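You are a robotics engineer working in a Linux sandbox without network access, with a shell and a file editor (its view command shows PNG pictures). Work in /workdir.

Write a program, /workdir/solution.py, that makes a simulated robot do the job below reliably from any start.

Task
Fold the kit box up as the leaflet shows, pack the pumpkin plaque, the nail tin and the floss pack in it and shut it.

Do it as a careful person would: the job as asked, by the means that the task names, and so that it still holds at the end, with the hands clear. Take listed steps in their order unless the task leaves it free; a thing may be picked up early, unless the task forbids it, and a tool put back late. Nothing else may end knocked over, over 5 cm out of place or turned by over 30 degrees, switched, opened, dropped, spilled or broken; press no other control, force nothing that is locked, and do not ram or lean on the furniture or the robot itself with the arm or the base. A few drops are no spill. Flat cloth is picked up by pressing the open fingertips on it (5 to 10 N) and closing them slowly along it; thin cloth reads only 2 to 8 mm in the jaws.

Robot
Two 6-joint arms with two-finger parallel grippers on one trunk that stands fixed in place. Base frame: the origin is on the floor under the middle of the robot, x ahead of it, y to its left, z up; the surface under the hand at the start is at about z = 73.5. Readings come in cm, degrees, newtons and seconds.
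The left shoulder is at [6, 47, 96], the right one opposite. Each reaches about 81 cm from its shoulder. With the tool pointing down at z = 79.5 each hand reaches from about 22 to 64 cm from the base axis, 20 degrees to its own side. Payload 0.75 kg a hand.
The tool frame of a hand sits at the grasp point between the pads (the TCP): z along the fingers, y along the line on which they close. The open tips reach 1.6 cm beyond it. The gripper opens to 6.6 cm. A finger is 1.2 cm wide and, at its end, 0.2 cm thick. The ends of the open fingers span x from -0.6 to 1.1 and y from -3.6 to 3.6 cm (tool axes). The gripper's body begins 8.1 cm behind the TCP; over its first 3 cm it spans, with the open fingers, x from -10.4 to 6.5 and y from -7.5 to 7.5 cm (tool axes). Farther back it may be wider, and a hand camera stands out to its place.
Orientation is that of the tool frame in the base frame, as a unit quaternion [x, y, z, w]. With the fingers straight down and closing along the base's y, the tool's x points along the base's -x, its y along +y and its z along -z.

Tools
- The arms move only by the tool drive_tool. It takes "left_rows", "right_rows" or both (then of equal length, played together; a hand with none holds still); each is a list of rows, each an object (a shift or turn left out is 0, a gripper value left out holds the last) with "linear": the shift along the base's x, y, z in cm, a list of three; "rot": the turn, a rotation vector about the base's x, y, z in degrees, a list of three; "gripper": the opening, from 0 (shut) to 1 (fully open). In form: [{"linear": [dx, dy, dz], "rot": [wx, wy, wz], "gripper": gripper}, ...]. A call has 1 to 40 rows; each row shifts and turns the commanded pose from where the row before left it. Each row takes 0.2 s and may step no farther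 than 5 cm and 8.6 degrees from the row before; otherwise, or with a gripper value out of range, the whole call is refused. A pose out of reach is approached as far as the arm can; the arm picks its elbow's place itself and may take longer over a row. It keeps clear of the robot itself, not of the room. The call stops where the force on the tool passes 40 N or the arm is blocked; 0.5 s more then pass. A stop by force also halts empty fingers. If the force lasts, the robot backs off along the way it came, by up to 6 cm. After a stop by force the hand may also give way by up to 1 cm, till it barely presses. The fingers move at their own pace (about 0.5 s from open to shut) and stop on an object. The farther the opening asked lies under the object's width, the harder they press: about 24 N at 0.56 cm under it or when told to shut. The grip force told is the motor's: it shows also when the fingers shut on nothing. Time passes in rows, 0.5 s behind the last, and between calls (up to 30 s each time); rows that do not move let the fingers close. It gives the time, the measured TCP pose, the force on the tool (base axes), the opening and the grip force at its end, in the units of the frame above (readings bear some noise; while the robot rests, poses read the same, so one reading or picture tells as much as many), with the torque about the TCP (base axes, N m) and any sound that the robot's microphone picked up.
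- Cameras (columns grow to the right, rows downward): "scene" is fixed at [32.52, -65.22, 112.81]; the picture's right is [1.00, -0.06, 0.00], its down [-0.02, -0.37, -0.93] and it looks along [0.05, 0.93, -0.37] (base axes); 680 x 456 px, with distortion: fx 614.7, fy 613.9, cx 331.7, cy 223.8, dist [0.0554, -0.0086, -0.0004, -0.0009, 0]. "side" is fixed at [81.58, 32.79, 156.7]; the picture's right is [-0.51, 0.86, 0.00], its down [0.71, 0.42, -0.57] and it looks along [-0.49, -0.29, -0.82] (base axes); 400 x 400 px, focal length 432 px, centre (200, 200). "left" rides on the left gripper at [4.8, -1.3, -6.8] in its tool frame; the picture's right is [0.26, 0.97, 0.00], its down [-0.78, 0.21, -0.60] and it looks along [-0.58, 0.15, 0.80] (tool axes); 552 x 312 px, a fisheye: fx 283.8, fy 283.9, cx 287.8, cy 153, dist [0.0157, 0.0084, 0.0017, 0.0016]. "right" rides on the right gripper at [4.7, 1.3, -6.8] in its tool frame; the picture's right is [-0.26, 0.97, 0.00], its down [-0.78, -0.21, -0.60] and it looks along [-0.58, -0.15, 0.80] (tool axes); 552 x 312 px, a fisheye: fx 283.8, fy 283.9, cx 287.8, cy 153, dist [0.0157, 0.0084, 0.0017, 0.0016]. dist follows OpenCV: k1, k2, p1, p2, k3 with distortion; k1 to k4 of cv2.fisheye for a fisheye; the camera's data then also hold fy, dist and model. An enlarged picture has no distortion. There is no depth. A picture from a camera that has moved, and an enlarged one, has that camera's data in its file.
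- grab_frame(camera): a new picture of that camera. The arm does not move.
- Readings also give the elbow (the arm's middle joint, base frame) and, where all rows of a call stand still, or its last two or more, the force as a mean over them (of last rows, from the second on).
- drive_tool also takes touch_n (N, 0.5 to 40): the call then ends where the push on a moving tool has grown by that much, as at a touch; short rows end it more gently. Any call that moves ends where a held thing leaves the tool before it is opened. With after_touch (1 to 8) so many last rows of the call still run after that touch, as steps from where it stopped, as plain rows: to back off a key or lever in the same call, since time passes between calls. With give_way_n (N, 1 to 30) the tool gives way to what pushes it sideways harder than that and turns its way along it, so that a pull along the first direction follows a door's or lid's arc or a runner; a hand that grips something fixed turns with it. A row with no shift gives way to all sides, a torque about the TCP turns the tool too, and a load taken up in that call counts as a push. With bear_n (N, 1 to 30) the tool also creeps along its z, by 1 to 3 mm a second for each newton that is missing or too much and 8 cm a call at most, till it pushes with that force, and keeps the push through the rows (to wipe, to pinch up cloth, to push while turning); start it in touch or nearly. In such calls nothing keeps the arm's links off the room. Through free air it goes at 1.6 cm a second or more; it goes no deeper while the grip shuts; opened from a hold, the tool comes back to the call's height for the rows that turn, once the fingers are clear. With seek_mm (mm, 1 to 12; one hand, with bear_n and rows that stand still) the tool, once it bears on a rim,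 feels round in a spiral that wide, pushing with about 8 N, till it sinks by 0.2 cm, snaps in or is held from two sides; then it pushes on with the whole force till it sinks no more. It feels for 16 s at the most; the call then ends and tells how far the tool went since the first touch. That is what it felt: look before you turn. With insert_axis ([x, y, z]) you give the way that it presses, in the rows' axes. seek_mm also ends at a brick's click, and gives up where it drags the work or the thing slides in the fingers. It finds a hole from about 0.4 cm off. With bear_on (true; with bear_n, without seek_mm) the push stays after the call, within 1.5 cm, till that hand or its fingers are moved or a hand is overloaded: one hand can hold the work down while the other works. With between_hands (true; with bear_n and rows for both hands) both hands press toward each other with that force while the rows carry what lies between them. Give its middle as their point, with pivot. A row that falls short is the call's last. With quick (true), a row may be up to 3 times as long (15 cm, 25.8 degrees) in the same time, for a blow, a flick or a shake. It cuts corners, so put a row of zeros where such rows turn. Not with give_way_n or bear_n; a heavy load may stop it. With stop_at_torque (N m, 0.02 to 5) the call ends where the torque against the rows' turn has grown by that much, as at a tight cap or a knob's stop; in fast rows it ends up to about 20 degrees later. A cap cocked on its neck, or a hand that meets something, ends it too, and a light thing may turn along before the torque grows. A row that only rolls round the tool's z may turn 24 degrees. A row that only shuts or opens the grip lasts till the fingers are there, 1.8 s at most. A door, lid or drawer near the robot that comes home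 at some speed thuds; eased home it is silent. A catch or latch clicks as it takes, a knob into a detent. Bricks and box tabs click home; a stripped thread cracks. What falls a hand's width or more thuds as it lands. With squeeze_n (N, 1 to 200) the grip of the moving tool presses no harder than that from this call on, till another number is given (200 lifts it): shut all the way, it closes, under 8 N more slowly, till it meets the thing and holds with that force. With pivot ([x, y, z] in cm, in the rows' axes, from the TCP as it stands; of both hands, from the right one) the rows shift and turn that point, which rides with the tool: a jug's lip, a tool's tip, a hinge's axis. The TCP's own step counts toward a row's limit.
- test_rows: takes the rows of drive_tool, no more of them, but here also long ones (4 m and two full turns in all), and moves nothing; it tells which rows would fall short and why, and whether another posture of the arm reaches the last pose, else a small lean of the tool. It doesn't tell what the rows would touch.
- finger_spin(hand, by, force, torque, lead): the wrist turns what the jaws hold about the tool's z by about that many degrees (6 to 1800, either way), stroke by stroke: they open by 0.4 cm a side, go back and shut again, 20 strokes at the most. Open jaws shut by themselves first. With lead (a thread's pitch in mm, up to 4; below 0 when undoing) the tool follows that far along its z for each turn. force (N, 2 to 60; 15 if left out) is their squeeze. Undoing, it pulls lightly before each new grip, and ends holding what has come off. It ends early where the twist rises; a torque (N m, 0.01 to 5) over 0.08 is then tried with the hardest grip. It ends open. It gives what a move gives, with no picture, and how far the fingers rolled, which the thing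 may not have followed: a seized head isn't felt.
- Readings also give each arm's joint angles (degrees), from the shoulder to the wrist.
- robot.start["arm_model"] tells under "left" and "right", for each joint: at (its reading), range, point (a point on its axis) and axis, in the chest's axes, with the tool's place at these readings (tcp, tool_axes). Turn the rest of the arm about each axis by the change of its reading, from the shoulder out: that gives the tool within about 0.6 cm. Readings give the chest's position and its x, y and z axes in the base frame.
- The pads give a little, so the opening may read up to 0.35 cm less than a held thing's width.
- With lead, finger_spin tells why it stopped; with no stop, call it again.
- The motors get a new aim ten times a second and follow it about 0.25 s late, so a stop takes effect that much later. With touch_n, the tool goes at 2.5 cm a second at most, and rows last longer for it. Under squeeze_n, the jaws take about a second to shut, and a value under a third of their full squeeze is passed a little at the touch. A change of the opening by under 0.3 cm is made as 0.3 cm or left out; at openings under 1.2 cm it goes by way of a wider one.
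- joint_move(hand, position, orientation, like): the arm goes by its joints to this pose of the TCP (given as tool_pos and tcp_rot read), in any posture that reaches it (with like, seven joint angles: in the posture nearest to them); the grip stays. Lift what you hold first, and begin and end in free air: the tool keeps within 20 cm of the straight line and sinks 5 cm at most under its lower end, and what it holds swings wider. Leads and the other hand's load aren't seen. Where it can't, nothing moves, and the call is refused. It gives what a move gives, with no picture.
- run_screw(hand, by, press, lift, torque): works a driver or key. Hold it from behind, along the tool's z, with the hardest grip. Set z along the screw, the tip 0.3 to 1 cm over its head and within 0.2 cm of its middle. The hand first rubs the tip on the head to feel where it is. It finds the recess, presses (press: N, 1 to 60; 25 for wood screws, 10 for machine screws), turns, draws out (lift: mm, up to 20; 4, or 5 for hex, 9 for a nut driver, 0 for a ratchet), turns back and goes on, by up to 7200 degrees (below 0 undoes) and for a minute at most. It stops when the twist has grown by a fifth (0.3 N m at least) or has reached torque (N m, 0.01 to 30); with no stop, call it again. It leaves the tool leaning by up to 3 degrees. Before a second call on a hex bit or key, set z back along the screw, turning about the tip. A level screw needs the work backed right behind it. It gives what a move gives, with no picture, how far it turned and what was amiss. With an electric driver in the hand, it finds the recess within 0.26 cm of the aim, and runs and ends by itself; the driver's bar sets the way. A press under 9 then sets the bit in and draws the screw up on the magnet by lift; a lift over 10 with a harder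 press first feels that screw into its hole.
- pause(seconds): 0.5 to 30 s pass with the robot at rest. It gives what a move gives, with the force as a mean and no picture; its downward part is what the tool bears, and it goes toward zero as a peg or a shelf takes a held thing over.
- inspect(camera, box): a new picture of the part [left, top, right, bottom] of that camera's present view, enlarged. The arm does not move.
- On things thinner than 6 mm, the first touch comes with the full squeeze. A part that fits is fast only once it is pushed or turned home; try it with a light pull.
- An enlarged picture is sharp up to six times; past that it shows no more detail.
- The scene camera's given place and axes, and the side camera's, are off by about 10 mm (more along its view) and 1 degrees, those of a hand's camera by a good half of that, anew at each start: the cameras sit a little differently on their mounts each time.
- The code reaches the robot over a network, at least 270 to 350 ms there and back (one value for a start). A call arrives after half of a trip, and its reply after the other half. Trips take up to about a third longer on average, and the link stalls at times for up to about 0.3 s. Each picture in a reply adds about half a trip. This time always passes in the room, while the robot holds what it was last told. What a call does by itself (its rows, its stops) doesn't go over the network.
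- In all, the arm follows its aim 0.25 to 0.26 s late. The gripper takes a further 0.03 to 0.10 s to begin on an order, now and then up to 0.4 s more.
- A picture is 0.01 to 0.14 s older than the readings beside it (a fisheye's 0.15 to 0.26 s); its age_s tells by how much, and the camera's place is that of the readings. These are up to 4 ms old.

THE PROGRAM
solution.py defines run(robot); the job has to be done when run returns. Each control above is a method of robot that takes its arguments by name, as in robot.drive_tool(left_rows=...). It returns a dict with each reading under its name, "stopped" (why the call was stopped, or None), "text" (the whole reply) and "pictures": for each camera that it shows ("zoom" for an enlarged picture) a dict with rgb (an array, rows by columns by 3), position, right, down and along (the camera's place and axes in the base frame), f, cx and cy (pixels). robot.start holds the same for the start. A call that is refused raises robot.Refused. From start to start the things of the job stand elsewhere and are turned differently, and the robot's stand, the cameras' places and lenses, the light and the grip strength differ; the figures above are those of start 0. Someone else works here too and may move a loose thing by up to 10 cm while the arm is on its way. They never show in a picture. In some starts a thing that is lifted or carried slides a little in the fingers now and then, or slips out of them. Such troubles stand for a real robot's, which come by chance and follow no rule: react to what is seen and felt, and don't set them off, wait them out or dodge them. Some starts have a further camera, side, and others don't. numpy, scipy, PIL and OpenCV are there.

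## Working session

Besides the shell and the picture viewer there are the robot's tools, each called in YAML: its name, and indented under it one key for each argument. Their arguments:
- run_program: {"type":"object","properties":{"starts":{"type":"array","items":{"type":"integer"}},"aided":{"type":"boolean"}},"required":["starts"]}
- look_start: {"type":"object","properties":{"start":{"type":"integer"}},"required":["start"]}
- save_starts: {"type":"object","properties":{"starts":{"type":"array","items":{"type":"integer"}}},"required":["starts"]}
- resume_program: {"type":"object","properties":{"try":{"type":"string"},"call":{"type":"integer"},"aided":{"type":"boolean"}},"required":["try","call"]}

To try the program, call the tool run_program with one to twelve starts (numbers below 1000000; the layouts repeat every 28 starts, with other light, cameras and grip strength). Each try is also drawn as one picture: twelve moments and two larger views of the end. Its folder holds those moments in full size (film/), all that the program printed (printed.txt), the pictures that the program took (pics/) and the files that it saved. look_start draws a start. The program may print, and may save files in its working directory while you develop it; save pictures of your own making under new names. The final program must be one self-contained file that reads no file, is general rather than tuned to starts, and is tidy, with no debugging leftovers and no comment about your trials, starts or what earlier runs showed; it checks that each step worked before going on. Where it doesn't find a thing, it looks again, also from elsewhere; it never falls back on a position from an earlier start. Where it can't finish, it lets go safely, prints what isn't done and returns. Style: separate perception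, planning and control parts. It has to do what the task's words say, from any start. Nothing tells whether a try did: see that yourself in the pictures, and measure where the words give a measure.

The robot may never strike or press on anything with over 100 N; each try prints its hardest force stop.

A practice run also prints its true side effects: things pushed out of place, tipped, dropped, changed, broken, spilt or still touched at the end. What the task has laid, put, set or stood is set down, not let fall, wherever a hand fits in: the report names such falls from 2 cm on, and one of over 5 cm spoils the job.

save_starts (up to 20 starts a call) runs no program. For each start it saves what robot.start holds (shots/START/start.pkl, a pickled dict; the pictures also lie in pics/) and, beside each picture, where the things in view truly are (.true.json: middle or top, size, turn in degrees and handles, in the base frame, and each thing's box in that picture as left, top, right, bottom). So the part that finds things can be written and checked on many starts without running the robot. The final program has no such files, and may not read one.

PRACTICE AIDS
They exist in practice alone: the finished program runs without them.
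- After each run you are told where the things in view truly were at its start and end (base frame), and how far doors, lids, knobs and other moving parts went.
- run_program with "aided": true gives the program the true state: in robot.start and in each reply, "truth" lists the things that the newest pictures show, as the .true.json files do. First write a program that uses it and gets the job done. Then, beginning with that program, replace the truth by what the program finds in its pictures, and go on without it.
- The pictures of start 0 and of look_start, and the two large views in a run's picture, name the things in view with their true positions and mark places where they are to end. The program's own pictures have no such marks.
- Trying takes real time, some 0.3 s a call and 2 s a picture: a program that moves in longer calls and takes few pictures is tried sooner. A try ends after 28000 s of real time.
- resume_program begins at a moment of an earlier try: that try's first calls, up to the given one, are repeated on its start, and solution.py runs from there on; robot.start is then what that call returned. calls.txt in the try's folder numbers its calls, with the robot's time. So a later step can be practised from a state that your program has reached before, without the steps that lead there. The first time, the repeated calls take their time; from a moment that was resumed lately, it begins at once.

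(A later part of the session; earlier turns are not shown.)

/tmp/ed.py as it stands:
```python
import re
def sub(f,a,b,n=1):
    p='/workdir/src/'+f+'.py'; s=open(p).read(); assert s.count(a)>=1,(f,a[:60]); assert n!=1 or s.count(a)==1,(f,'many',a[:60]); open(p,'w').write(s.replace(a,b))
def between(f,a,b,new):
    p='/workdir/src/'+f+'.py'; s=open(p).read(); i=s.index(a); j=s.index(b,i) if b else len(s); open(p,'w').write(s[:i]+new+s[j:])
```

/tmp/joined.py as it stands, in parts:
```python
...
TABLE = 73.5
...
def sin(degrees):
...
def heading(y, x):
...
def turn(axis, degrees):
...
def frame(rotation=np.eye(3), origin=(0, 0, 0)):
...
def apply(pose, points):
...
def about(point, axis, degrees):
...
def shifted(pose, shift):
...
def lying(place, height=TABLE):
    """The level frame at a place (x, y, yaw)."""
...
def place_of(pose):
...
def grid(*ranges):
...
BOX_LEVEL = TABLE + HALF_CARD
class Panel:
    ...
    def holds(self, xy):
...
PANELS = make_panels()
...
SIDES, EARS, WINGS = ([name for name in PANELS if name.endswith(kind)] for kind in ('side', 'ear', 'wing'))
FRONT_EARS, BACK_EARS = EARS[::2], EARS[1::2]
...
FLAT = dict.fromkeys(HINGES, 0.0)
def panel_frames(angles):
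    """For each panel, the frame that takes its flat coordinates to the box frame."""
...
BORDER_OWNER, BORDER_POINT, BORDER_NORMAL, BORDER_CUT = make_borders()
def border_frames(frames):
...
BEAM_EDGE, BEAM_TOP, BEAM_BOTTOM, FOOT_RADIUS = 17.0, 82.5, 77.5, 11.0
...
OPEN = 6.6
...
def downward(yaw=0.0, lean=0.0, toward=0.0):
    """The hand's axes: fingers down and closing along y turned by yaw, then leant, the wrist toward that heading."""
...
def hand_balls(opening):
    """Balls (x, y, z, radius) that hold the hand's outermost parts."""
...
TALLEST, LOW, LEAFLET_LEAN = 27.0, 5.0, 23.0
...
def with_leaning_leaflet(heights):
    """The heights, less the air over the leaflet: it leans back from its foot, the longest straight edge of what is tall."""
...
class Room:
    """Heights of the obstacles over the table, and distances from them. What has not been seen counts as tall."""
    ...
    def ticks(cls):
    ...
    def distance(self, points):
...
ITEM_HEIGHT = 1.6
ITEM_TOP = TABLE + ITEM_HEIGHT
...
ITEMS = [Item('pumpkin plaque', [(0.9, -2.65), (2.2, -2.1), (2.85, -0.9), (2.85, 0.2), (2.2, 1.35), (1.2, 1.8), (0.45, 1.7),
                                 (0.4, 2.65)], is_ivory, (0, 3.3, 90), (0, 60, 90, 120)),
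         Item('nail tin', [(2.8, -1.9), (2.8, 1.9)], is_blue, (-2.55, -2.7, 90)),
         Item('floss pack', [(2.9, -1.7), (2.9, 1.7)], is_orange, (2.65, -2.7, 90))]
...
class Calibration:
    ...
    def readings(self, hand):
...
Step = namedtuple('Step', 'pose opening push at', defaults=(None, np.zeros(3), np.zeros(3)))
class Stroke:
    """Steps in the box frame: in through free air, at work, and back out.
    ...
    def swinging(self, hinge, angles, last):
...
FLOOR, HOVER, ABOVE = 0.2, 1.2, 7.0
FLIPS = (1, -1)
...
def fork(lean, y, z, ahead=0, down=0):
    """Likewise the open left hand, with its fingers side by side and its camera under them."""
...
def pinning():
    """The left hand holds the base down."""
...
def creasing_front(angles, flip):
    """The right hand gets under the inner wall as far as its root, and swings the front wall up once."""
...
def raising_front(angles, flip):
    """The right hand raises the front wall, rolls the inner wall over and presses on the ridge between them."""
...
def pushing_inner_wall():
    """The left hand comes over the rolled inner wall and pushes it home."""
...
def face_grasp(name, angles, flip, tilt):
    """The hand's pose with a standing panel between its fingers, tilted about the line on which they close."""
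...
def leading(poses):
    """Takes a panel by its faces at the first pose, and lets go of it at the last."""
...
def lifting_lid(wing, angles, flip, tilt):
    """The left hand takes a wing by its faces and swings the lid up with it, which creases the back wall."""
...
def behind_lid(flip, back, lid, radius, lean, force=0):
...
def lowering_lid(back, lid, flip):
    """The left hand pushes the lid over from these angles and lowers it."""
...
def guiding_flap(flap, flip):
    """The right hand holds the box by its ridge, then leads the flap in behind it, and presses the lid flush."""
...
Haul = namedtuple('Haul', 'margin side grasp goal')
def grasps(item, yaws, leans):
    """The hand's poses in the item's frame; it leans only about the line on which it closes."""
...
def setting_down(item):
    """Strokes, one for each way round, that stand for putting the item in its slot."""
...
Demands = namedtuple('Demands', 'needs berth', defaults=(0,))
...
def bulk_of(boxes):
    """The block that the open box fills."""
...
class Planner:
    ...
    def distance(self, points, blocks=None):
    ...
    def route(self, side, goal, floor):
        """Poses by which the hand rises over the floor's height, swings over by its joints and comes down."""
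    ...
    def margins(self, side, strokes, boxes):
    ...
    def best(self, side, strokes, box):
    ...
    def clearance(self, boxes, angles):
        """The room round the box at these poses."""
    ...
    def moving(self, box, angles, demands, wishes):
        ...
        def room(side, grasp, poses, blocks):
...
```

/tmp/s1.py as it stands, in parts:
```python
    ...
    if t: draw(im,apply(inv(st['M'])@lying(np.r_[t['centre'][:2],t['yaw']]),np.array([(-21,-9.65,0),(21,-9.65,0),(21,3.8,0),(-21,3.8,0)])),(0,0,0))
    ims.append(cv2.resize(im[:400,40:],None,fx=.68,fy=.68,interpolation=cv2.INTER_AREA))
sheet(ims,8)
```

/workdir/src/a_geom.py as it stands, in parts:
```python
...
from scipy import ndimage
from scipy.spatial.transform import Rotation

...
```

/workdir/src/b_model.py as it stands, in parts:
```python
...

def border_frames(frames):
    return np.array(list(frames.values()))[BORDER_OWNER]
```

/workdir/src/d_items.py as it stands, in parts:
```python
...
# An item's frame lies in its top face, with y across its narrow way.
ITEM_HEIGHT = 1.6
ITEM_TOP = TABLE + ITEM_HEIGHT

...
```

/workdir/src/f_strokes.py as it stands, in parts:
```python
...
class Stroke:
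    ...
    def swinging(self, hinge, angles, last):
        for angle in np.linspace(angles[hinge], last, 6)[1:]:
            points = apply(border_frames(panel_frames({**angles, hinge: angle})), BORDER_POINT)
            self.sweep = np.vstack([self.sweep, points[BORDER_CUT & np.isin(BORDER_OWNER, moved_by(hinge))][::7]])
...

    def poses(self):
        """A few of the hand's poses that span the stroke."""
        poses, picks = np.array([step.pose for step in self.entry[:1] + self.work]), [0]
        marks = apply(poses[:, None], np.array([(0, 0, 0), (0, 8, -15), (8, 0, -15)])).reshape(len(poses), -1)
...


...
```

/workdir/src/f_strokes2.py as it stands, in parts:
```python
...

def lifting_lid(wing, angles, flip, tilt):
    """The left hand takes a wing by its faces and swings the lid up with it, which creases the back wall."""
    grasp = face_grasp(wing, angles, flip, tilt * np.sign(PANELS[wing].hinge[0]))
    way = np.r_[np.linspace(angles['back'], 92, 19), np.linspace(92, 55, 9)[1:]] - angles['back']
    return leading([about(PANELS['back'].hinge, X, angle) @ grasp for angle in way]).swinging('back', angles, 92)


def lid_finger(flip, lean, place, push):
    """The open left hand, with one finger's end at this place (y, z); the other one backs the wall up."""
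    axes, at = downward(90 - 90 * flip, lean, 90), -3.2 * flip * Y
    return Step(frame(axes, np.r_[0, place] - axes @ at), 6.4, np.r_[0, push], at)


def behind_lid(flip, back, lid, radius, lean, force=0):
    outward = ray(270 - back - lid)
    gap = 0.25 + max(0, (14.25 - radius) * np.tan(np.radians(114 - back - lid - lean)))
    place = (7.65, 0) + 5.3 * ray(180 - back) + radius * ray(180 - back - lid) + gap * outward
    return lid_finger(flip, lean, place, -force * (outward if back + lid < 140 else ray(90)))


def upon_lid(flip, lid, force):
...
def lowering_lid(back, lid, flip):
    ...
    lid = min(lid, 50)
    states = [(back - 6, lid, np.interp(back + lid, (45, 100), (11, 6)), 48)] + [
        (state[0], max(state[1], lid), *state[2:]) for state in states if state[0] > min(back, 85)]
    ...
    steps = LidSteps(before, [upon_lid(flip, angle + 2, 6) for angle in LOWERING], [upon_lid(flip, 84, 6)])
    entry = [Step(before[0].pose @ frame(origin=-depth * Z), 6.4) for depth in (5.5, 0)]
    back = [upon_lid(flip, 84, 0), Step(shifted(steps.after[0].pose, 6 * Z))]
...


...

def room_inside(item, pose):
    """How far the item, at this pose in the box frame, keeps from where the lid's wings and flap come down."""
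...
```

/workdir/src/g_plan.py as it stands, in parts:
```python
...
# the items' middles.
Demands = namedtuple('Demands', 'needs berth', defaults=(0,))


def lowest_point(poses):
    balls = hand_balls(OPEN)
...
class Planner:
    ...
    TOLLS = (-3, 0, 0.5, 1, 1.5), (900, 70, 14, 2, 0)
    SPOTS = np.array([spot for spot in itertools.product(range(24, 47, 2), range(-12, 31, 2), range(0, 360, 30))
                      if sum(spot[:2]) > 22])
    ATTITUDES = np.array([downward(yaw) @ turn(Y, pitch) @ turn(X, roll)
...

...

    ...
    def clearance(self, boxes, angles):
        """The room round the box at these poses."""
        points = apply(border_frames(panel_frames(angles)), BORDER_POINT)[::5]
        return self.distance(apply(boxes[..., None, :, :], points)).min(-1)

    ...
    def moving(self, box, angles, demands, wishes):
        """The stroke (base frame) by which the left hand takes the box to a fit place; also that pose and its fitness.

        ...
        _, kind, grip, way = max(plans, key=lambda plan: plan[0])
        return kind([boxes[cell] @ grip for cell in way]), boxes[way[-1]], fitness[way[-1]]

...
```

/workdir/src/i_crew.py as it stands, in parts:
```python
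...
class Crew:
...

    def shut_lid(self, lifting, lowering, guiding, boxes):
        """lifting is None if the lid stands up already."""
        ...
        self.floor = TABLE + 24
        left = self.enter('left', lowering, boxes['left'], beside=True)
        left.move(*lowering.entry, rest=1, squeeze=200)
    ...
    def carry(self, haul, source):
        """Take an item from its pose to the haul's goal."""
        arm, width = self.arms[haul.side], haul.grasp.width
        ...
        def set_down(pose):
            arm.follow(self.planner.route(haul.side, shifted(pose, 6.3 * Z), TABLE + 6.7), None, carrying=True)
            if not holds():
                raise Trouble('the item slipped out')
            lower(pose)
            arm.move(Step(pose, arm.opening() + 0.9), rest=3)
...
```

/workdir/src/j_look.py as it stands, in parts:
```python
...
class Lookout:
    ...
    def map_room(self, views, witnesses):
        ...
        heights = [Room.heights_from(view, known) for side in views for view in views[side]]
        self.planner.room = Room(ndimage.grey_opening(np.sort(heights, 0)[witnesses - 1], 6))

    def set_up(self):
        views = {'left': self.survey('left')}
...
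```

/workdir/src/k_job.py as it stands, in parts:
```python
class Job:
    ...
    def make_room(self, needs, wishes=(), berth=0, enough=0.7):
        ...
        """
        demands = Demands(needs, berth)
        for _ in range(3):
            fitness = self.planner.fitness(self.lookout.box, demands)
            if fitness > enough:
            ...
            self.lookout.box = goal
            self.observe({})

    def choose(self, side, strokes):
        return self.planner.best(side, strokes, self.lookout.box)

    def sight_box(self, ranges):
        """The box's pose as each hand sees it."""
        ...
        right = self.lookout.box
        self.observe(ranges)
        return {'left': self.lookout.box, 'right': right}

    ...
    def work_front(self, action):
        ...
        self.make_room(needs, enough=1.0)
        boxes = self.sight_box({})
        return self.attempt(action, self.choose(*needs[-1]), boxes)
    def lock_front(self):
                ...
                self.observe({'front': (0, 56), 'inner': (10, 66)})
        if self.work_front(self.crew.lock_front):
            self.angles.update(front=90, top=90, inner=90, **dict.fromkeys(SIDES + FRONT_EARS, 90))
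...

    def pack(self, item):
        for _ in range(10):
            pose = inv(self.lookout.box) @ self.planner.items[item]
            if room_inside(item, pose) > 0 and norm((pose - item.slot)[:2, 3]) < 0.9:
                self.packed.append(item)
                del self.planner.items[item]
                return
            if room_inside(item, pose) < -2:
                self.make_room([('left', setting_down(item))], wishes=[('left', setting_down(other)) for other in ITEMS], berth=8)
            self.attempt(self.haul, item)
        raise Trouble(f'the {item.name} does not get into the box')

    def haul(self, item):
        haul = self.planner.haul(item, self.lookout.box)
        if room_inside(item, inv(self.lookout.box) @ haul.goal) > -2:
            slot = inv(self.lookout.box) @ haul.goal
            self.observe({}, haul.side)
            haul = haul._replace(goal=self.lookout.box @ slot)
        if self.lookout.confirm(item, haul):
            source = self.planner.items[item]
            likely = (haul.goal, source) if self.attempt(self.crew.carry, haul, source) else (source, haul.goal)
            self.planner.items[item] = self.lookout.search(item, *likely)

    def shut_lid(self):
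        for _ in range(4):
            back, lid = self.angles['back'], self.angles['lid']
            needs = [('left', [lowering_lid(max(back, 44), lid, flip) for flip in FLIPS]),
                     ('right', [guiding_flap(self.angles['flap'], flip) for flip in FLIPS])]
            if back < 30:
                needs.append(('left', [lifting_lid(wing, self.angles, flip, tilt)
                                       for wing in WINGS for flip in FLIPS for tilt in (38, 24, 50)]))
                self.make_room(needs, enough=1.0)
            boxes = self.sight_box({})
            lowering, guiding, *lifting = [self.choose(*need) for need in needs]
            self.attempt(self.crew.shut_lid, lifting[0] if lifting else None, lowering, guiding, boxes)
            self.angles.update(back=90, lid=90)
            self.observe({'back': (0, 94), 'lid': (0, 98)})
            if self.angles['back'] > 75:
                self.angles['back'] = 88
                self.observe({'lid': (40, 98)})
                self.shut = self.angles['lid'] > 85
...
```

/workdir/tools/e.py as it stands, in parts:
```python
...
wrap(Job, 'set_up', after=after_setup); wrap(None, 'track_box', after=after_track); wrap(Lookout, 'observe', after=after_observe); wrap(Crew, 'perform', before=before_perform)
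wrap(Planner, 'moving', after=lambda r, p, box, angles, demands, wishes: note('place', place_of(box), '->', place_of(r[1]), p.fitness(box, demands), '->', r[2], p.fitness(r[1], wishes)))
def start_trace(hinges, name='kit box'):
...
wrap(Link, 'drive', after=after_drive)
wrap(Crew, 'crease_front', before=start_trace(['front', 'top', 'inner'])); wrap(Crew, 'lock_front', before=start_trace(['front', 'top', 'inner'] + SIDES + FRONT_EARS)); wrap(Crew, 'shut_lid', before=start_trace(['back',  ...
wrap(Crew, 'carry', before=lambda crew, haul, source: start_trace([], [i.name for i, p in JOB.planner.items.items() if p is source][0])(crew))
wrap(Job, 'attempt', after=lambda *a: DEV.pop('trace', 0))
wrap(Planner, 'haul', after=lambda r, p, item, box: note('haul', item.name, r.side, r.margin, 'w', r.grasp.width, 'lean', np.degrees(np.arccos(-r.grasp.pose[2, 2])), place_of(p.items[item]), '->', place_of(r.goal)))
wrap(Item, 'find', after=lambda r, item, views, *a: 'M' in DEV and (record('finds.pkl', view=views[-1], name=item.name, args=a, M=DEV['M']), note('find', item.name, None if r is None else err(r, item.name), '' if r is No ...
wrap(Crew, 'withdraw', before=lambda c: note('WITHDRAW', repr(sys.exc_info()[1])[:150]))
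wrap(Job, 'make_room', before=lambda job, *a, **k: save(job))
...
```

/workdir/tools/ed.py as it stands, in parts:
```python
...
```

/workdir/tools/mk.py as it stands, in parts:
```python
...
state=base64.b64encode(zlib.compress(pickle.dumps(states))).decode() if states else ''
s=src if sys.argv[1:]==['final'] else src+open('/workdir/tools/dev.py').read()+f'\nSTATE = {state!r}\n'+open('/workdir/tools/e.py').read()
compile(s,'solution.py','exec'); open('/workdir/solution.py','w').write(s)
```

View /workdir/pics/m.png

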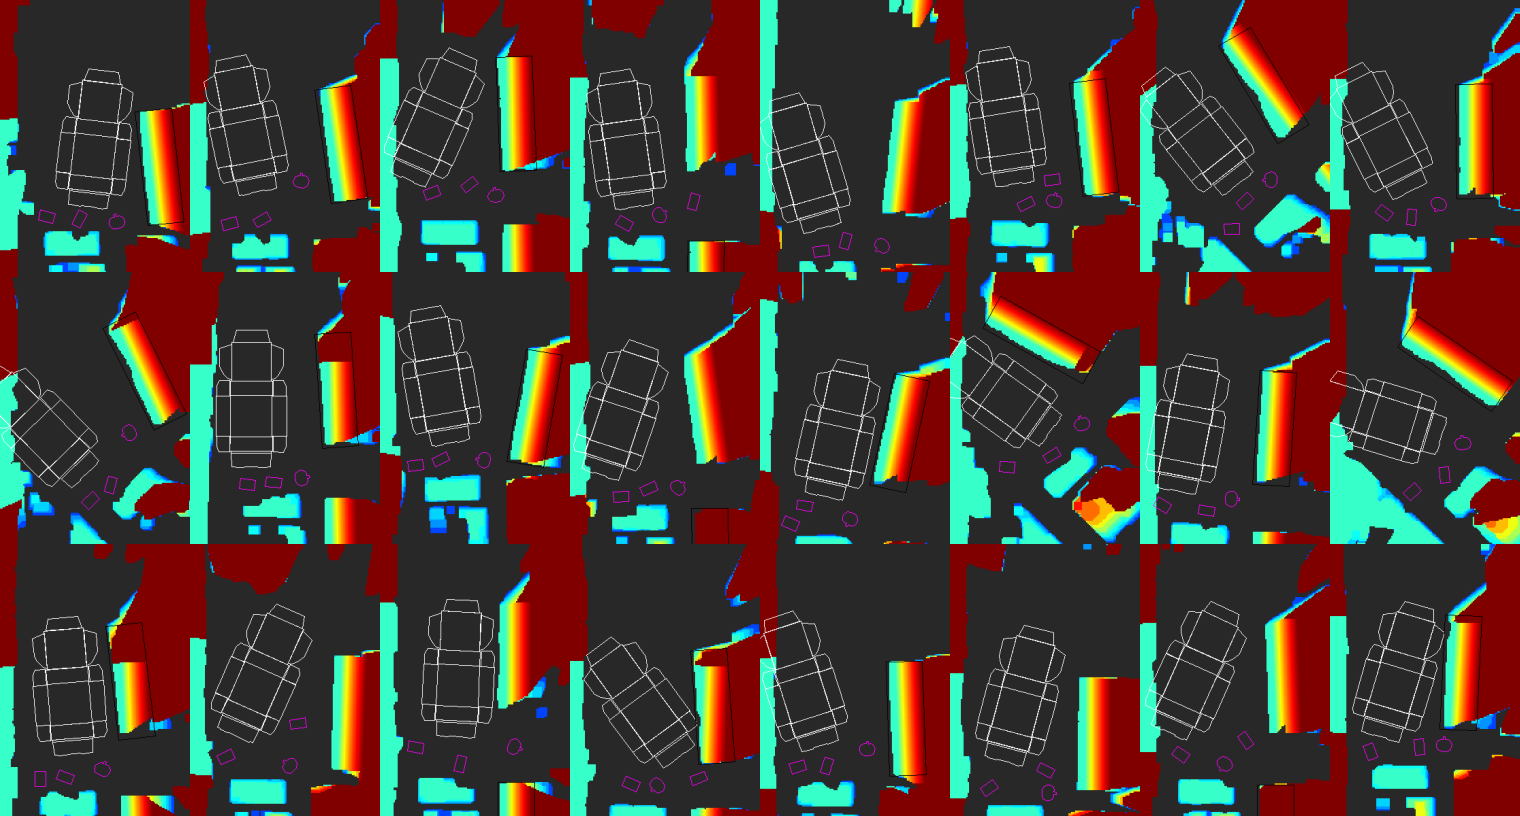

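```bash
cd /workdir && PYTHONPATH=tools python3 - <<'E'
from ed import *
between('d_h_room','def with_leaning_leaflet(','class Room:','''def with_leaning_leaflet(heights):
    """The heights, less the air over the leaflet, which leans back from the longest straight edge of what is tall."""
    places, tall = grid(*Room.ticks()[:2]), heights > LOW
    edge = places[tall & ndimage.binary_dilation(heights == 0) & (places[..., 0] > BEAM_EDGE + 4)]
    offsets, lines = np.arange(30, 80, 0.25), []
    for axes in turn(Z, np.arange(-40, 90, 1.0))[:, :2, :2]:
        behind, along = (edge @ axes).T
        offset = offsets[np.sum(np.abs(behind[:, None] - offsets) < 0.6, 0).argmax()]
        foot = np.sort(np.r_[along[np.abs(behind - offset) < 0.6], np.inf])
        lines.append((max(np.split(foot, np.flatnonzero(np.diff(foot) > 5) + 1), key=len), axes, offset))
    foot, axes, offset = max(lines, key=lambda line: len(line[0]))
    if len(foot) * Room.CELL < 15:
        return heights
    behind, along = np.moveaxis(places @ axes - (offset, 0), -1, 0)
    over = (along > foot[0] - 6) & (along < foot[-1] + 6)
    return np.where(over, np.minimum(heights, np.maximum(behind / np.tan(np.radians(LEAFLET_LEAN)), LOW)), heights)


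''')
E
sed -i 's/^    st=next(records.*$/    st=pickle.load(open(run+"\/states.pkl","rb"))/; s/fx=.68,fy=.68/fx=.5,fy=.5/' /tmp/s1.py; OMP_NUM_THREADS=2 tools/py /tmp/s1.py; cp pics/m.png pics/rooms.png
cat > /tmp/s2.py <<'E'
sts=[r for r in records('091_start13','states.pkl')]
for st in ([s for s in sts if s['n']<=422][-1], list(records('090_start15','states.pkl'))[-1]):
    P=planner_of(st); ang=[s for s in sts if s['n']<=422][-1]['angles']; P.room=Room(with_leaning_leaflet(np.array(P.room.heights))); P.items={}
    places=grid(np.arange(24,56,1.5),np.arange(-4,36,2),np.arange(-24,50,8)); boxes=lying(places,BOX_LEVEL)
    cr={**ang,'front':32,'inner':45}; a2={**ang,'front':90,'top':90,'inner':90,'flap':63,'left wing':97,'right wing':97}
    for parts in (dict(pin=P.margins('left',[pinning()],boxes)[0],push=P.margins('left',[pushing_inner_wall()],boxes)[0],raising=P.margins('right',[raising_front(cr,f) for f in FLIPS],boxes).max(0),crease=P.margins('right',[creasing_front(ang,f) for f in FLIPS],boxes).max(0),clear=P.clearance(boxes,ang)),
        dict(low=P.margins('left',[lowering_lid(44,0,f) for f in FLIPS],boxes).max(0),gu=P.margins('right',[guiding_flap(63,f) for f in FLIPS],boxes).max(0),li=P.margins('left',[lifting_lid(w,a2,f,t) for w in WINGS for f in FLIPS for t in (38,24,50)],boxes).max(0),clear=P.clearance(boxes,a2))):
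        m=np.min(list(parts.values()),0); print(*parts)
        for k in range(1,places.shape[2]):
            i,j=np.unravel_index(m[:,:,k].argmax(),m.shape[:2]); print(places[i,j,k],*[round(float(v[i,j,k]),1) for n,v in parts.items()],'free',(parts['clear'][:,:,k]>0.5).sum())
E
OMP_NUM_THREADS=2 tools/py /tmp/s2.py
```

```text
pin push raising crease clear
[ 40.5   6.  -16. ] 5.5 4.7 -0.2 -1.0 -1.0 free 4
[34.5  4.  -8. ] 3.1 2.4 1.1 -0.2 1.0 free 5
[33. 10.  0.] 0.8 0.8 1.5 0.7 0.5 free 8
[34.5 10.   8. ] 0.2 -0.2 1.8 1.2 0.5 free 14
[36. 14. 16.] -0.8 -0.7 1.8 0.3 -0.7 free 19
[36. 16. 24.] -1.9 -1.4 0.2 -0.7 -0.5 free 25
[34.5 14.  32. ] -2.8 -2.8 -0.4 -2.5 3.5 free 26
[27. -4. 40.] -1.8 -1.7 0.7 -0.3 -1.5 free 37
[27. -4. 48.] -1.3 -0.1 2.9 2.0 -1.5 free 56
low gu li clear
[ 34.5   0.  -16. ] 1.2 1.0 1.0 1.0 free 38
[34.5  2.  -8. ] 1.1 2.0 0.9 2.1 free 40
[33.  4.  0.] 1.6 3.0 1.1 2.1 free 48
[37.5  6.   8. ] 1.1 4.8 0.5 3.4 free 52
[40.5 10.  16. ] 0.5 1.5 0.9 2.1 free 56
[37.5 10.  24. ] -1.2 1.5 -0.5 3.5 free 41
[39. 10. 32.] -3.0 -0.6 -2.2 2.0 free 38
[43.5 14.  40. ] -2.9 -3.6 -2.5 3.5 free 36
[48. 20. 48.] -2.7 -3.6 -2.3 1.4 free 41
pin push raising crease clear
[ 40.5   6.  -16. ] 5.5 4.7 -0.2 -2.1 -2.1 free 0
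[42.  4. -8.] 4.9 4.0 0.5 -0.7 -0.7 free 0
[43.5  4.   0. ] 4.8 3.8 0.6 0.4 0.5 free 2
[39.  8.  8.] 2.1 0.9 2.4 0.7 0.7 free 18
[42.  8. 16.] 2.1 0.1 1.4 1.2 1.8 free 43
[43.5 10.  24. ] 1.5 -1.0 -0.5 -0.8 1.0 free 82
[37.5 -4.  32. ] 3.4 -2.1 2.1 1.5 -1.5 free 104
[37.5 -4.  40. ] 3.5 -1.5 2.1 1.3 -1.4 free 134
[36. -4. 48.] 2.7 -0.4 -0.6 -0.5 -0.7 free 163
low gu li clear
[ 36.   0. -16.] 0.2 1.1 0.1 0.5 free 45
[33.  4. -8.] 0.8 1.4 2.3 0.7 free 56
[34.5  6.   0. ] 2.4 2.7 2.0 2.9 free 75
[37.5  8.   8. ] 1.6 5.1 1.4 2.5 free 96
[36. 12. 16.] 0.8 3.9 0.6 2.8 free 103
[39. 12. 24.] -0.3 1.0 0.5 3.9 free 102
[39. 10. 32.] -3.1 0.3 -1.8 2.0 free 105
[42. 30. 40.] -2.1 -3.4 -2.6 -3.4 free 99
[48. 26. 48.] -3.2 -3.4 -1.6 -2.5 free 108
```

View /workdir/pics/rooms.png

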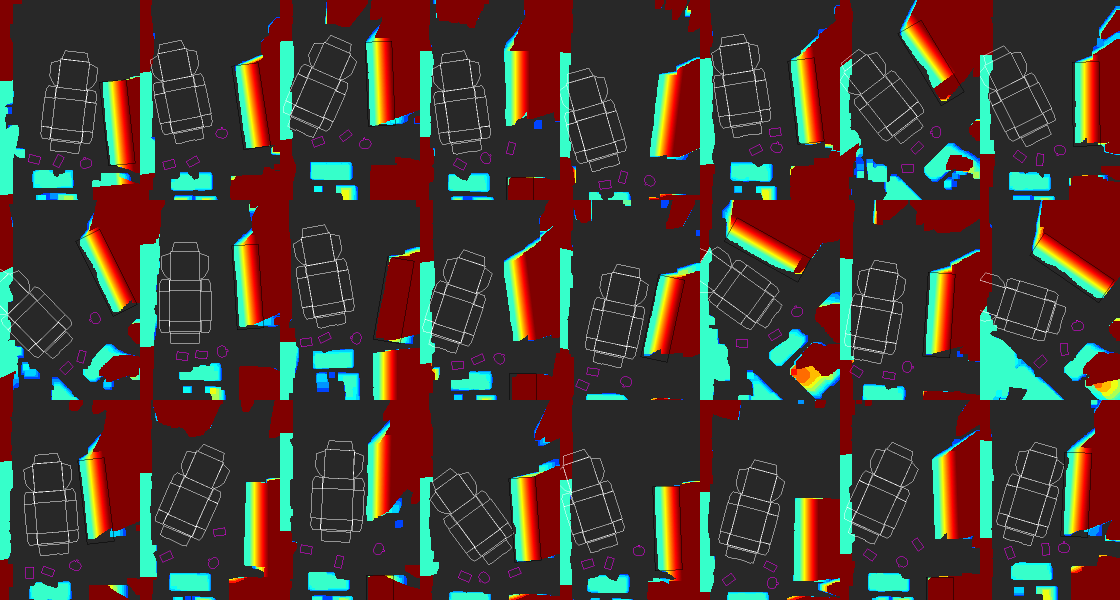

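```bash
cd /workdir && PYTHONPATH=tools python3 - <<'E'
from ed import *
sub('d_h_room',"& (places[..., 0] > BEAM_EDGE + 4)]","& np.all(places > (BEAM_EDGE + 4, -15), -1)]")
sub('j_look',"Room(ndimage.grey_opening(np.sort(heights, 0)[witnesses - 1], 6))","Room(with_leaning_leaflet(ndimage.grey_opening(np.sort(heights, 0)[witnesses - 1], 6)))")
# model helper
sub('b_model','''def border_frames(frames):
    return np.array(list(frames.values()))[BORDER_OWNER]
''','''def border_frames(frames):
    return np.array(list(frames.values()))[BORDER_OWNER]


def border_points(angles):
    return apply(border_frames(panel_frames(angles)), BORDER_POINT)
''')
sub('f_strokes',"points = apply(border_frames(panel_frames({**angles, hinge: angle})), BORDER_POINT)","points = border_points({**angles, hinge: angle})")
sub('f_strokes',"for step in self.entry[:1] + self.work]), [0]","for step in self.entry + self.work]), [0]")
# lid strokes
between('f_strokes2','def lifting_lid(','def behind_lid(','''def lifting_lid(wing, angles, flip, tilt):
    """The left hand takes a wing by its faces and swings the lid up with it, which creases the back wall.

    A lid that is bent backward is straightened on the way.
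    """
    first, lid = (angles['back'], angles['lid']), angles['lid']
    top, last = (92, max(lid, -0.4 * lid)), (55, max(lid, 0))
    poses = [face_grasp(wing, {**angles, 'back': back, 'lid': lid}, flip, tilt * np.sign(PANELS[wing].hinge[0]))
             for back, lid in np.r_[np.linspace(first, top, 19), np.linspace(top, last, 9)[1:]]]
    return leading(poses).swinging('back', angles, 92)


def lid_finger(flip, lean, place, push):
    """The left hand, with one finger's end at this place (y, z); the other one backs the wall up."""
    opening = np.clip((place[1] - 1.5) / sin(lean), 1.5, 6.4)
    axes, at = downward(90 - 90 * flip, lean, 90), -opening / 2 * flip * Y
    return Step(frame(axes, np.r_[0, place] - axes @ at), opening, np.r_[0, push], at)


''')
sub('f_strokes2',"states = [(back - 6, lid,","states = [(back - 5, lid,")
sub('f_strokes2',"entry = [Step(before[0].pose @ frame(origin=-depth * Z), 6.4) for depth in (5.5, 0)]",
"entry = [Step(shifted(before[0].pose @ frame(origin=-depth * Z), rise * Z), before[0].opening)\n             for depth, rise in ((5.5, 7), (5.5, 0), (0, 0))]")
sub('f_strokes2','''def room_inside(''','''def toppling(pose, way):
    """The hand, which holds an item on its edge, takes it higher up, tilts it past its balance and draws back."""
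    closing = way * pose[:3, 1]
    foot = np.r_[pose[:2, 3], TABLE] + closing * ITEM_HEIGHT / 2
    poses = [about(foot, np.cross(Z, closing), angle) @ shifted(pose, 1.2 * Z) for angle in (0, 14, 28, 42)]
    entry = [Step(pose, ITEM_HEIGHT + 1)] * 3 + [Step(poses[0], ITEM_HEIGHT + 1)]
    back = [Step(poses[-1] @ frame(origin=-depth * Z), ITEM_HEIGHT + 1) for depth in (0, 0, 0, 6)]
    return Stroke('topple', entry, [Step(pose, 0) for pose in poses[:1] * 5 + poses], back)


def room_inside(''')
# planner
sub('g_plan','''        points = apply(border_frames(panel_frames(angles)), BORDER_POINT)[::5]
        return self.distance(apply(boxes[..., None, :, :], points)).min(-1)''','''        return self.distance(apply(boxes[..., None, :, :], border_points(angles)[::5])).min(-1)''')
sub('g_plan','''Demands = namedtuple('Demands', 'needs berth', defaults=(0,))
''','''Demands = namedtuple('Demands', 'needs berth', defaults=(0,))
# A stroke (base frame) that moves the box, the poses by which the box goes, and the fitness of the last one.
Move = namedtuple('Move', 'stroke way fitness')
''')
sub('g_plan','"""The stroke (base frame) by which the left hand takes the box to a fit place; also that pose and its fitness.','"""The move by which the left hand takes the box to a fit place.')
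between('g_plan',"        return kind([boxes[cell] @ grip for cell in way])",None,'''        poses = boxes[tuple(np.transpose(way))]
        return Move(kind(list(poses @ grip)), poses, fitness[way[-1]])

    def without_items(self):
        planner = copy.copy(self)
        planner.items = {}
        return planner

    def claimed(self, move, angles, demands):
        """Points (x, y) that the box passes in this move, and that the hands come down near after it."""
        points, balls = [apply(move.way[:, None], border_points(angles)[::5]).reshape(-1, 3)], hand_balls(OPEN)
        for side, strokes in demands.needs:
            centres = apply((move.way[-1] @ self.best(side, strokes, move.way[-1]).poses())[:, None], balls[:, :3])
            points.append(centres[centres[..., 2] - balls[:, 3] < ITEM_TOP + 1])
        return KDTree(np.vstack(points)[:, :2])

    # ------------------------------------------------------------ how to get an item to its slot
    def grasp_margin(self, side, grasp, poses, blocks):
        hands = np.stack([shifted(poses, ABOVE * Z), poses], -3) @ grasp.pose
        return np.minimum(self.margin(side, hands, grasp.width + 1.2, blocks=blocks), 2.5)

    def deliveries(self, item, poses, box, blocks):
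        """The hauls that would take the item from these poses straight to its slot."""
        return [Haul(np.minimum(self.grasp_margin(side, grasp, poses, blocks), self.grasp_margin(side, grasp, goal, [])),
                     side, grasp, goal)
                for side in SIGN for grasp in grasps(item, (0, 180), [0]) for goal in box @ item.slot @ frame(turn(Z, [0, 180]))]

    def relay(self, item, box, claimed=None):
        """The haul to a spot on the table from which the item can be packed, or that is clear of the claimed points."""
        source, spots, around = self.items[item], lying(self.SPOTS, ITEM_TOP), self.blocks(item) + [bulk_of(box)]
        if claimed is None:
            worth = np.max([haul.margin for haul in self.deliveries(item, spots, box, around)], 0)
        else:
            worth = claimed.query(self.SPOTS[:, :2])[0] - ITEM_RADIUS
        worth = np.minimum(worth, self.distance(apply(spots[:, None], item.top - Z), around).min(1) - 1)
        worth = np.minimum(worth, 2.5) - 0.01 * norm((spots - source)[:, :3, 3], axis=1)
        takes = [(self.grasp_margin(side, grasp, source, around) - 0.02 * heading(np.abs(grasp.pose[:2, 2]).sum(), 1)
                  - 0.3 * (grasp.width > 2 * item.half[1] + 0.1), side, grasp)
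                 for side in SIGN for grasp in grasps(item, item.grips, (0, -15, 15, -28, 28, -40, 40))]
        relays = []
        for margin, side, grasp in sorted(takes, key=lambda take: -take[0])[:6]:
            margins = np.minimum(worth, self.grasp_margin(side, grasp, spots, around))
            relays.append(Haul(min(margin, margins.max()), side, grasp, spots[margins.argmax()]))
        return max(relays, key=lambda haul: haul.margin)

    def haul(self, item, box):
        """The item's next move: into its slot if a hand can do that, else to a spot from which one can."""
        inside = room_inside(item, inv(box) @ self.items[item]) > -2
        blocks = self.blocks(item) + [bulk_of(box)] * (not inside)
        direct = max(self.deliveries(item, self.items[item], box, blocks), key=lambda haul: haul.margin)
        return direct if direct.margin > 0.2 or inside else max(direct, self.relay(item, box), key=lambda haul: haul.margin)
''')
sub('g_plan',"itertools.product(range(24, 47, 2), range(-12, 31, 2), range(0, 360, 30))\n                      if sum(spot[:2]) > 22])","itertools.product(range(24, 59, 2), range(-12, 31, 2), range(0, 360, 30))\n                      if sum(spot[:2]) > 24])")
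sub('a_geom',"from scipy.spatial.transform","from scipy.spatial import KDTree\nfrom scipy.spatial.transform")
sub('d_items',"ITEM_HEIGHT = 1.6\n","ITEM_HEIGHT, ITEM_RADIUS = 1.6, 3.4\n")
# crew
between('i_crew','    def shut_lid(','        left = self.enter(\'left\', lowering','''    def hold_ridge(self, guiding, boxes):
        right = self.enter('right', guiding, boxes['right'])
        right.trim()
        right.move(*guiding.work, speed=0.8, rest=1, squeeze=200)
        return right

    def lift_lid(self, lifting, guiding, boxes):
        right = self.hold_ridge(guiding, boxes)
        left = self.enter('left', lifting, boxes['left'], beside=True)
        self.floor = TABLE + 24
        lead(left, lifting)
        right.move(*guiding.back)

    def shut_lid(self, lowering, guiding, boxes):
        right = self.hold_ridge(guiding, boxes)
        self.floor = TABLE + 24
''')
sub('i_crew','''        if not holds():
            raise Trouble('the item was not grasped')
''','''        if abs(arm.opening() - ITEM_HEIGHT) < 0.4:
            stroke = self.planner.best(haul.side, [toppling(source, way) for way in FLIPS], np.eye(4))
            return arm.move(*stroke.entry, *stroke.work, *stroke.back, speed=0.6, spin=3)
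        if not holds():
            raise Trouble('the item was not grasped')
''')
sub('i_crew','"""Take an item from its pose to the haul\'s goal."""','"""Take an item from its pose to the haul\'s goal; gives whether it got there. One found on its edge is laid flat."""')
sub('i_crew',"stroke = self.planner.best(haul.side, [toppling","stroke = self.planner.without_items().best(haul.side, [toppling")
# job
between('k_job',"        demands = Demands(needs, berth)\n","    def choose(",'''        demands, wishes = Demands(needs, berth), Demands(wishes or needs)
        for _ in range(5):
            fitness = self.planner.fitness(self.lookout.box, demands)
            if fitness > enough:
                return
            move = self.planner.moving(self.lookout.box, self.angles, demands, wishes)
            if max(move.fitness, fitness) < 0 and not berth and self.clear_way(demands, wishes, max(move.fitness, fitness)):
                continue
            if move.fitness < fitness + 0.4 or self.planner.margins('left', [move.stroke], np.eye(4)) < -0.3:
                break
            self.attempt(self.crew.perform, move.stroke, np.eye(4))
            self.lookout.box = move.way[-1]
            self.observe({})
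        if self.planner.fitness(self.lookout.box, demands) < -2.5 and not berth:
            raise Trouble('there is no room to work on the box')

    def clear_way(self, demands, wishes, fitness):
        """Put aside the items that keep the box from a fitter place; gives whether there were any."""
        bare = self.planner.without_items()
        move = bare.moving(self.lookout.box, self.angles, demands, wishes)
        claimed = bare.claimed(move, self.angles, demands)
        items = [item for item, pose in self.planner.items.items()
                 if move.fitness > fitness + 0.8 and claimed.query(pose[:2, 3])[0] < ITEM_RADIUS]
        for item in items:
            self.attempt(self.haul, item, self.planner.relay(item, self.lookout.box, claimed))
        return bool(items)

''')
between('k_job',"        for _ in range(3):\n            if self.angles['front'] < 22:","        if self.work_front(self.crew.lock_front):",'''        for tries_left in (3, 2, 1, 0):
            if self.angles['front'] >= 22:
                break
            if not tries_left:
                raise Trouble('the front wall does not take its crease')
            self.work_front(self.crew.crease_front)
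            self.angles.update(front=32, inner=45)
            self.observe({'front': (0, 56), 'inner': (10, 66)})
''')
between('k_job',"    def pack(self, item):","    def set_up(self):",'''    def pack(self, item):
        for _ in range(12):
            if room_inside(item, inv(self.lookout.box) @ self.planner.items[item]) < -2:
                self.make_room([('left', setting_down(item))], wishes=[('left', setting_down(other)) for other in ITEMS], berth=8)
            set_down = self.attempt(self.haul, item, self.planner.haul(item, self.lookout.box))
            pose = inv(self.lookout.box) @ self.planner.items[item]
            if set_down and room_inside(item, pose) > 0 and norm((pose - item.slot)[:2, 3]) < 0.9:
                self.packed.append(item)
                del self.planner.items[item]
                return
        raise Trouble(f'the {item.name} does not get into the box')

    def haul(self, item, haul):
        """Carry an item, if it still lies where the haul was planned for; gives whether it was set down."""
        slot = inv(self.lookout.box) @ haul.goal
        if room_inside(item, slot) > -2:
            self.observe({}, haul.side)
            haul = haul._replace(goal=self.lookout.box @ slot)
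        if self.lookout.confirm(item, haul):
            source = self.planner.items[item]
            set_down = self.attempt(self.crew.carry, haul, source)
            self.planner.items[item] = self.lookout.search(item, *(haul.goal, source)[::1 if set_down else -1])
            return set_down

    def lid_needs(self, back, lid):
        return [('left', [lowering_lid(back, lid, flip) for flip in FLIPS]),
                ('right', [guiding_flap(self.angles['flap'], flip) for flip in FLIPS])]

    def lift_lid(self):
        lifting = ('left', [lifting_lid(wing, self.angles, flip, tilt) for wing in WINGS for flip in FLIPS for tilt in (38, 24, 50)])
        lowering, guiding = self.lid_needs(38, 0)
        self.make_room([lifting, lowering, guiding], enough=1.0)
        boxes = self.sight_box({})
        self.attempt(self.crew.lift_lid, self.choose(*lifting), self.choose(*guiding), boxes)
        self.angles.update(back=38, lid=0)
        self.observe({'back': (0, 70), 'lid': (-30, 20)})

    def lower_lid(self):
        boxes = self.sight_box({})
        lowering, guiding = self.lid_needs(self.angles['back'], self.angles['lid'])
        self.attempt(self.crew.shut_lid, self.choose(*lowering), self.choose(*guiding), boxes)
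        self.angles.update(back=90, lid=90)
        self.observe({'back': (20, 94), 'lid': (-45, 98)})
        if self.angles['back'] > 75:
            self.angles['back'] = 88
            self.observe({'lid': (40, 98)})
            self.shut = self.angles['lid'] > 85

    def shut_lid(self):
        for _ in range(8):
            low = self.angles['back'] + self.angles['lid'] < 26 or self.angles['lid'] < -16
            (self.lift_lid if low else self.lower_lid)()
            if self.shut:
                return
        raise Trouble('the lid does not stay shut')

''')
sub('k_job',"    def sight_box(self, ranges):","    def sight_box(self):")
sub('k_job',"        self.observe(ranges)\n        return {'left'","        self.observe({})\n        return {'left'")
sub('k_job',"self.sight_box({})","self.sight_box()",3)
E
python3 - <<'E'
import re
p='/workdir/tools/e.py'; s=open(p).read()
s=s.replace("place_of(r[1]), p.fitness(box, demands), '->', r[2], p.fitness(r[1], wishes))","place_of(r.way[-1]), p.fitness(box, demands), '->', r[2], p.fitness(r.way[-1], wishes), 'items', len(p.items))")
s=s.replace("wrap(Crew, 'shut_lid', before","wrap(Crew, 'lift_lid', before=start_trace(['back', 'lid', 'flap'] + WINGS + BACK_EARS)); wrap(Crew, 'shut_lid', before")
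s=s.replace("wrap(Planner, 'haul', after=lambda r, p, item, box: note('haul', item.name, r.side, r.margin, 'w', r.grasp.width, 'lean', np.degrees(np.arccos(-r.grasp.pose[2, 2])), place_of(p.items[item]), '->', place_of(r.goal)))","wrap(Job, 'haul', before=lambda job, item, r: note('haul', item.name, r.side, r.margin, 'w', r.grasp.width, 'lean', np.degrees(np.arccos(-r.grasp.pose[2, 2])), place_of(job.planner.items[item]), '->', place_of(r.goal)))")
open(p,'w').write(s)
E
cat > tools/dry.py <<'E'
# dry run of the planning on the rooms saved in runs: tools/py tools/dry.py START...
import os
def first_state(n):
    run=sorted(glob.glob(f'runs/09[01]_start{n}')+glob.glob(f'runs/09[2-9]_start{n}'))[0]; st=pickle.load(open(run+'/states.pkl','rb')); P=planner_of(st)
    if run[5:8] in('090','091'): P.room=Room(with_leaning_leaflet(np.array(P.room.heights)))
    return P,st['box']
def dry(name,P,box):
    job=Job.__new__(Job); job.arms=P.arms; job.planner=P; job.locked=False; job.packed=[]; job.shut=False; out=[name]; at=lambda: str(place_of(job.lookout.box).round().astype(int).tolist()).replace(' ','')
    class C:
        floor=TABLE+8
        def withdraw(s): out.append('WITHDRAW')
        def perform(s,st,base):
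            m=P.margins('left',[st],base)[0]; rt=P.route('left',base@st.entry[0].pose,s.floor); P.arms['left'].q=P.arms['left'].calibration.readings(base@st.work[-1].pose@frame(origin=-7*Z))
            r=P.margin('left',np.array(rt[1:]),least_bend=0) if len(rt)>1 else 9
            if st.kind in('lead','slide'): out.append(f"{at()}{st.kind[0]}{m:.1f}")
            elif m<.6: out.append(f'!{st.kind}{m:.1f}')
            if r<-.5: out.append(f'route{r:.1f}')
        def crease_front(s,b,boxes): out.append(f"CREASE {P.margins('left',[pinning()],boxes['left'])[0]:.1f} {P.margins('right',[b],boxes['left'])[0]:.1f}")
        def lock_front(s,b,boxes): out.append(f"FRONT {P.margins('left',[pushing_inner_wall()],boxes['left'])[0]:.1f} {P.margins('right',[b],boxes['left'])[0]:.1f}"); return True
        def lift_lid(s,a,c,boxes): out.append(f"LID {P.margins('left',[a],boxes['left'])[0]:.1f} {P.margins('right',[c],boxes['left'])[0]:.1f}")
        shut_lid=lift_lid
        def carry(s,haul,source): out.append(f'{haul.side[0].upper()}{haul.margin:.1f}>{place_of(haul.goal)[:2].round().astype(int)}'); return True
    job.crew=C(); L=job.lookout=Lookout.__new__(Lookout); L.box=box; L.angles=dict(FLAT); L.fresh=set(); L.fixed=set(); L.observe=lambda ranges,*a:L.fresh.update(ranges); L.confirm=lambda *a:True; L.search=lambda item,a,b:a
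    t=time.time()
    try: job.work()
    except Trouble as e: out.append(repr(e))
    print(*out,at(),round(time.time()-t),flush=True)
from multiprocessing import Pool
def one(n): dry(n,*first_state(n))
todo=sys.argv[2:]
for k in range(2):
    if os.fork()==0:
        for n in todo[k::2]: one(n)
        os._exit(0)
os.wait(); os.wait()
E
(time OMP_NUM_THREADS=1 tools/py tools/dry.py 13 15 10 6) 2>&1 | cut -c1-900
```

```text
15 [33,15,73]l3.7 L0.6>[32 -4] R0.8>[26  2] R-0.3>[26  2] [41,13,81]l3.7 CREASE 4.6 1.9 FRONT 2.5 1.8 [45,5,9]l1.8 [50,1,41]l1.1 L1.1>[43 14] L-0.6>[45  7] L0.5>[49 11] [45,11,41]l3.7 LID 1.8 3.0 LID 1.3 3.0 [36,5,1] 55
13 [32,23,54]l2.2 [36,25,62]l6.0 [32,17,78]l5.8 L1.7>[58 26] L0.5>[50 28] R-0.0>[ 42 -12] [39,17,78]l4.3 CREASE 1.3 0.4 FRONT 1.2 1.6 [33,9,-2]l1.5 [50,13,54]l3.0 [36,3,-2]l1.8 L0.3>[33 10] L2.5>[32  3] R-0.0>[48  6] [33,7,14]l4.6 L0.9>[33  4] [30,7,-2]l3.3 LID 1.4 2.8 LID 1.4 2.8 [33,3,-2] 82
6 [34,17,38]l3.5 [33,15,-10]l6.1 [34,13,6]l0.8 CREASE 1.6 2.1 FRONT 1.6 3.7 [37,13,6]l4.1 [36,1,-18]l2.4 [34,-1,14]l2.4 [36,-1,-10]l2.4 [34,-1,14]l1.2 L0.2>[48  6] L1.0>[33 10] R1.7>[28  6] R1.7>[46 -6] R1.7>[33  3] [31,7,-26]l4.2 LID 3.0 2.7 LID 3.5 2.7 [36,7,-2] 63
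10 [33,26,10]s3.0 [42,24,10]l2.0 [46,30,-14]l2.0 [43,22,26]l1.3 CREASE 1.3 1.0 FRONT 2.4 1.4 [36,26,2]l3.0 [43,18,42]l7.1 [48,14,-6]l5.3 [48,16,50]l5.3 R1.8>[42  4] L2.5>[48 25] L1.7>[28  8] L2.5>[45 19] L2.5>[50 19] [48,22,-6]l6.2 LID 5.1 3.6 LID 4.6 3.6 [42,16,2] 64

real	2m31.127s
user	4m28.298s
sys	0m3.427s
```

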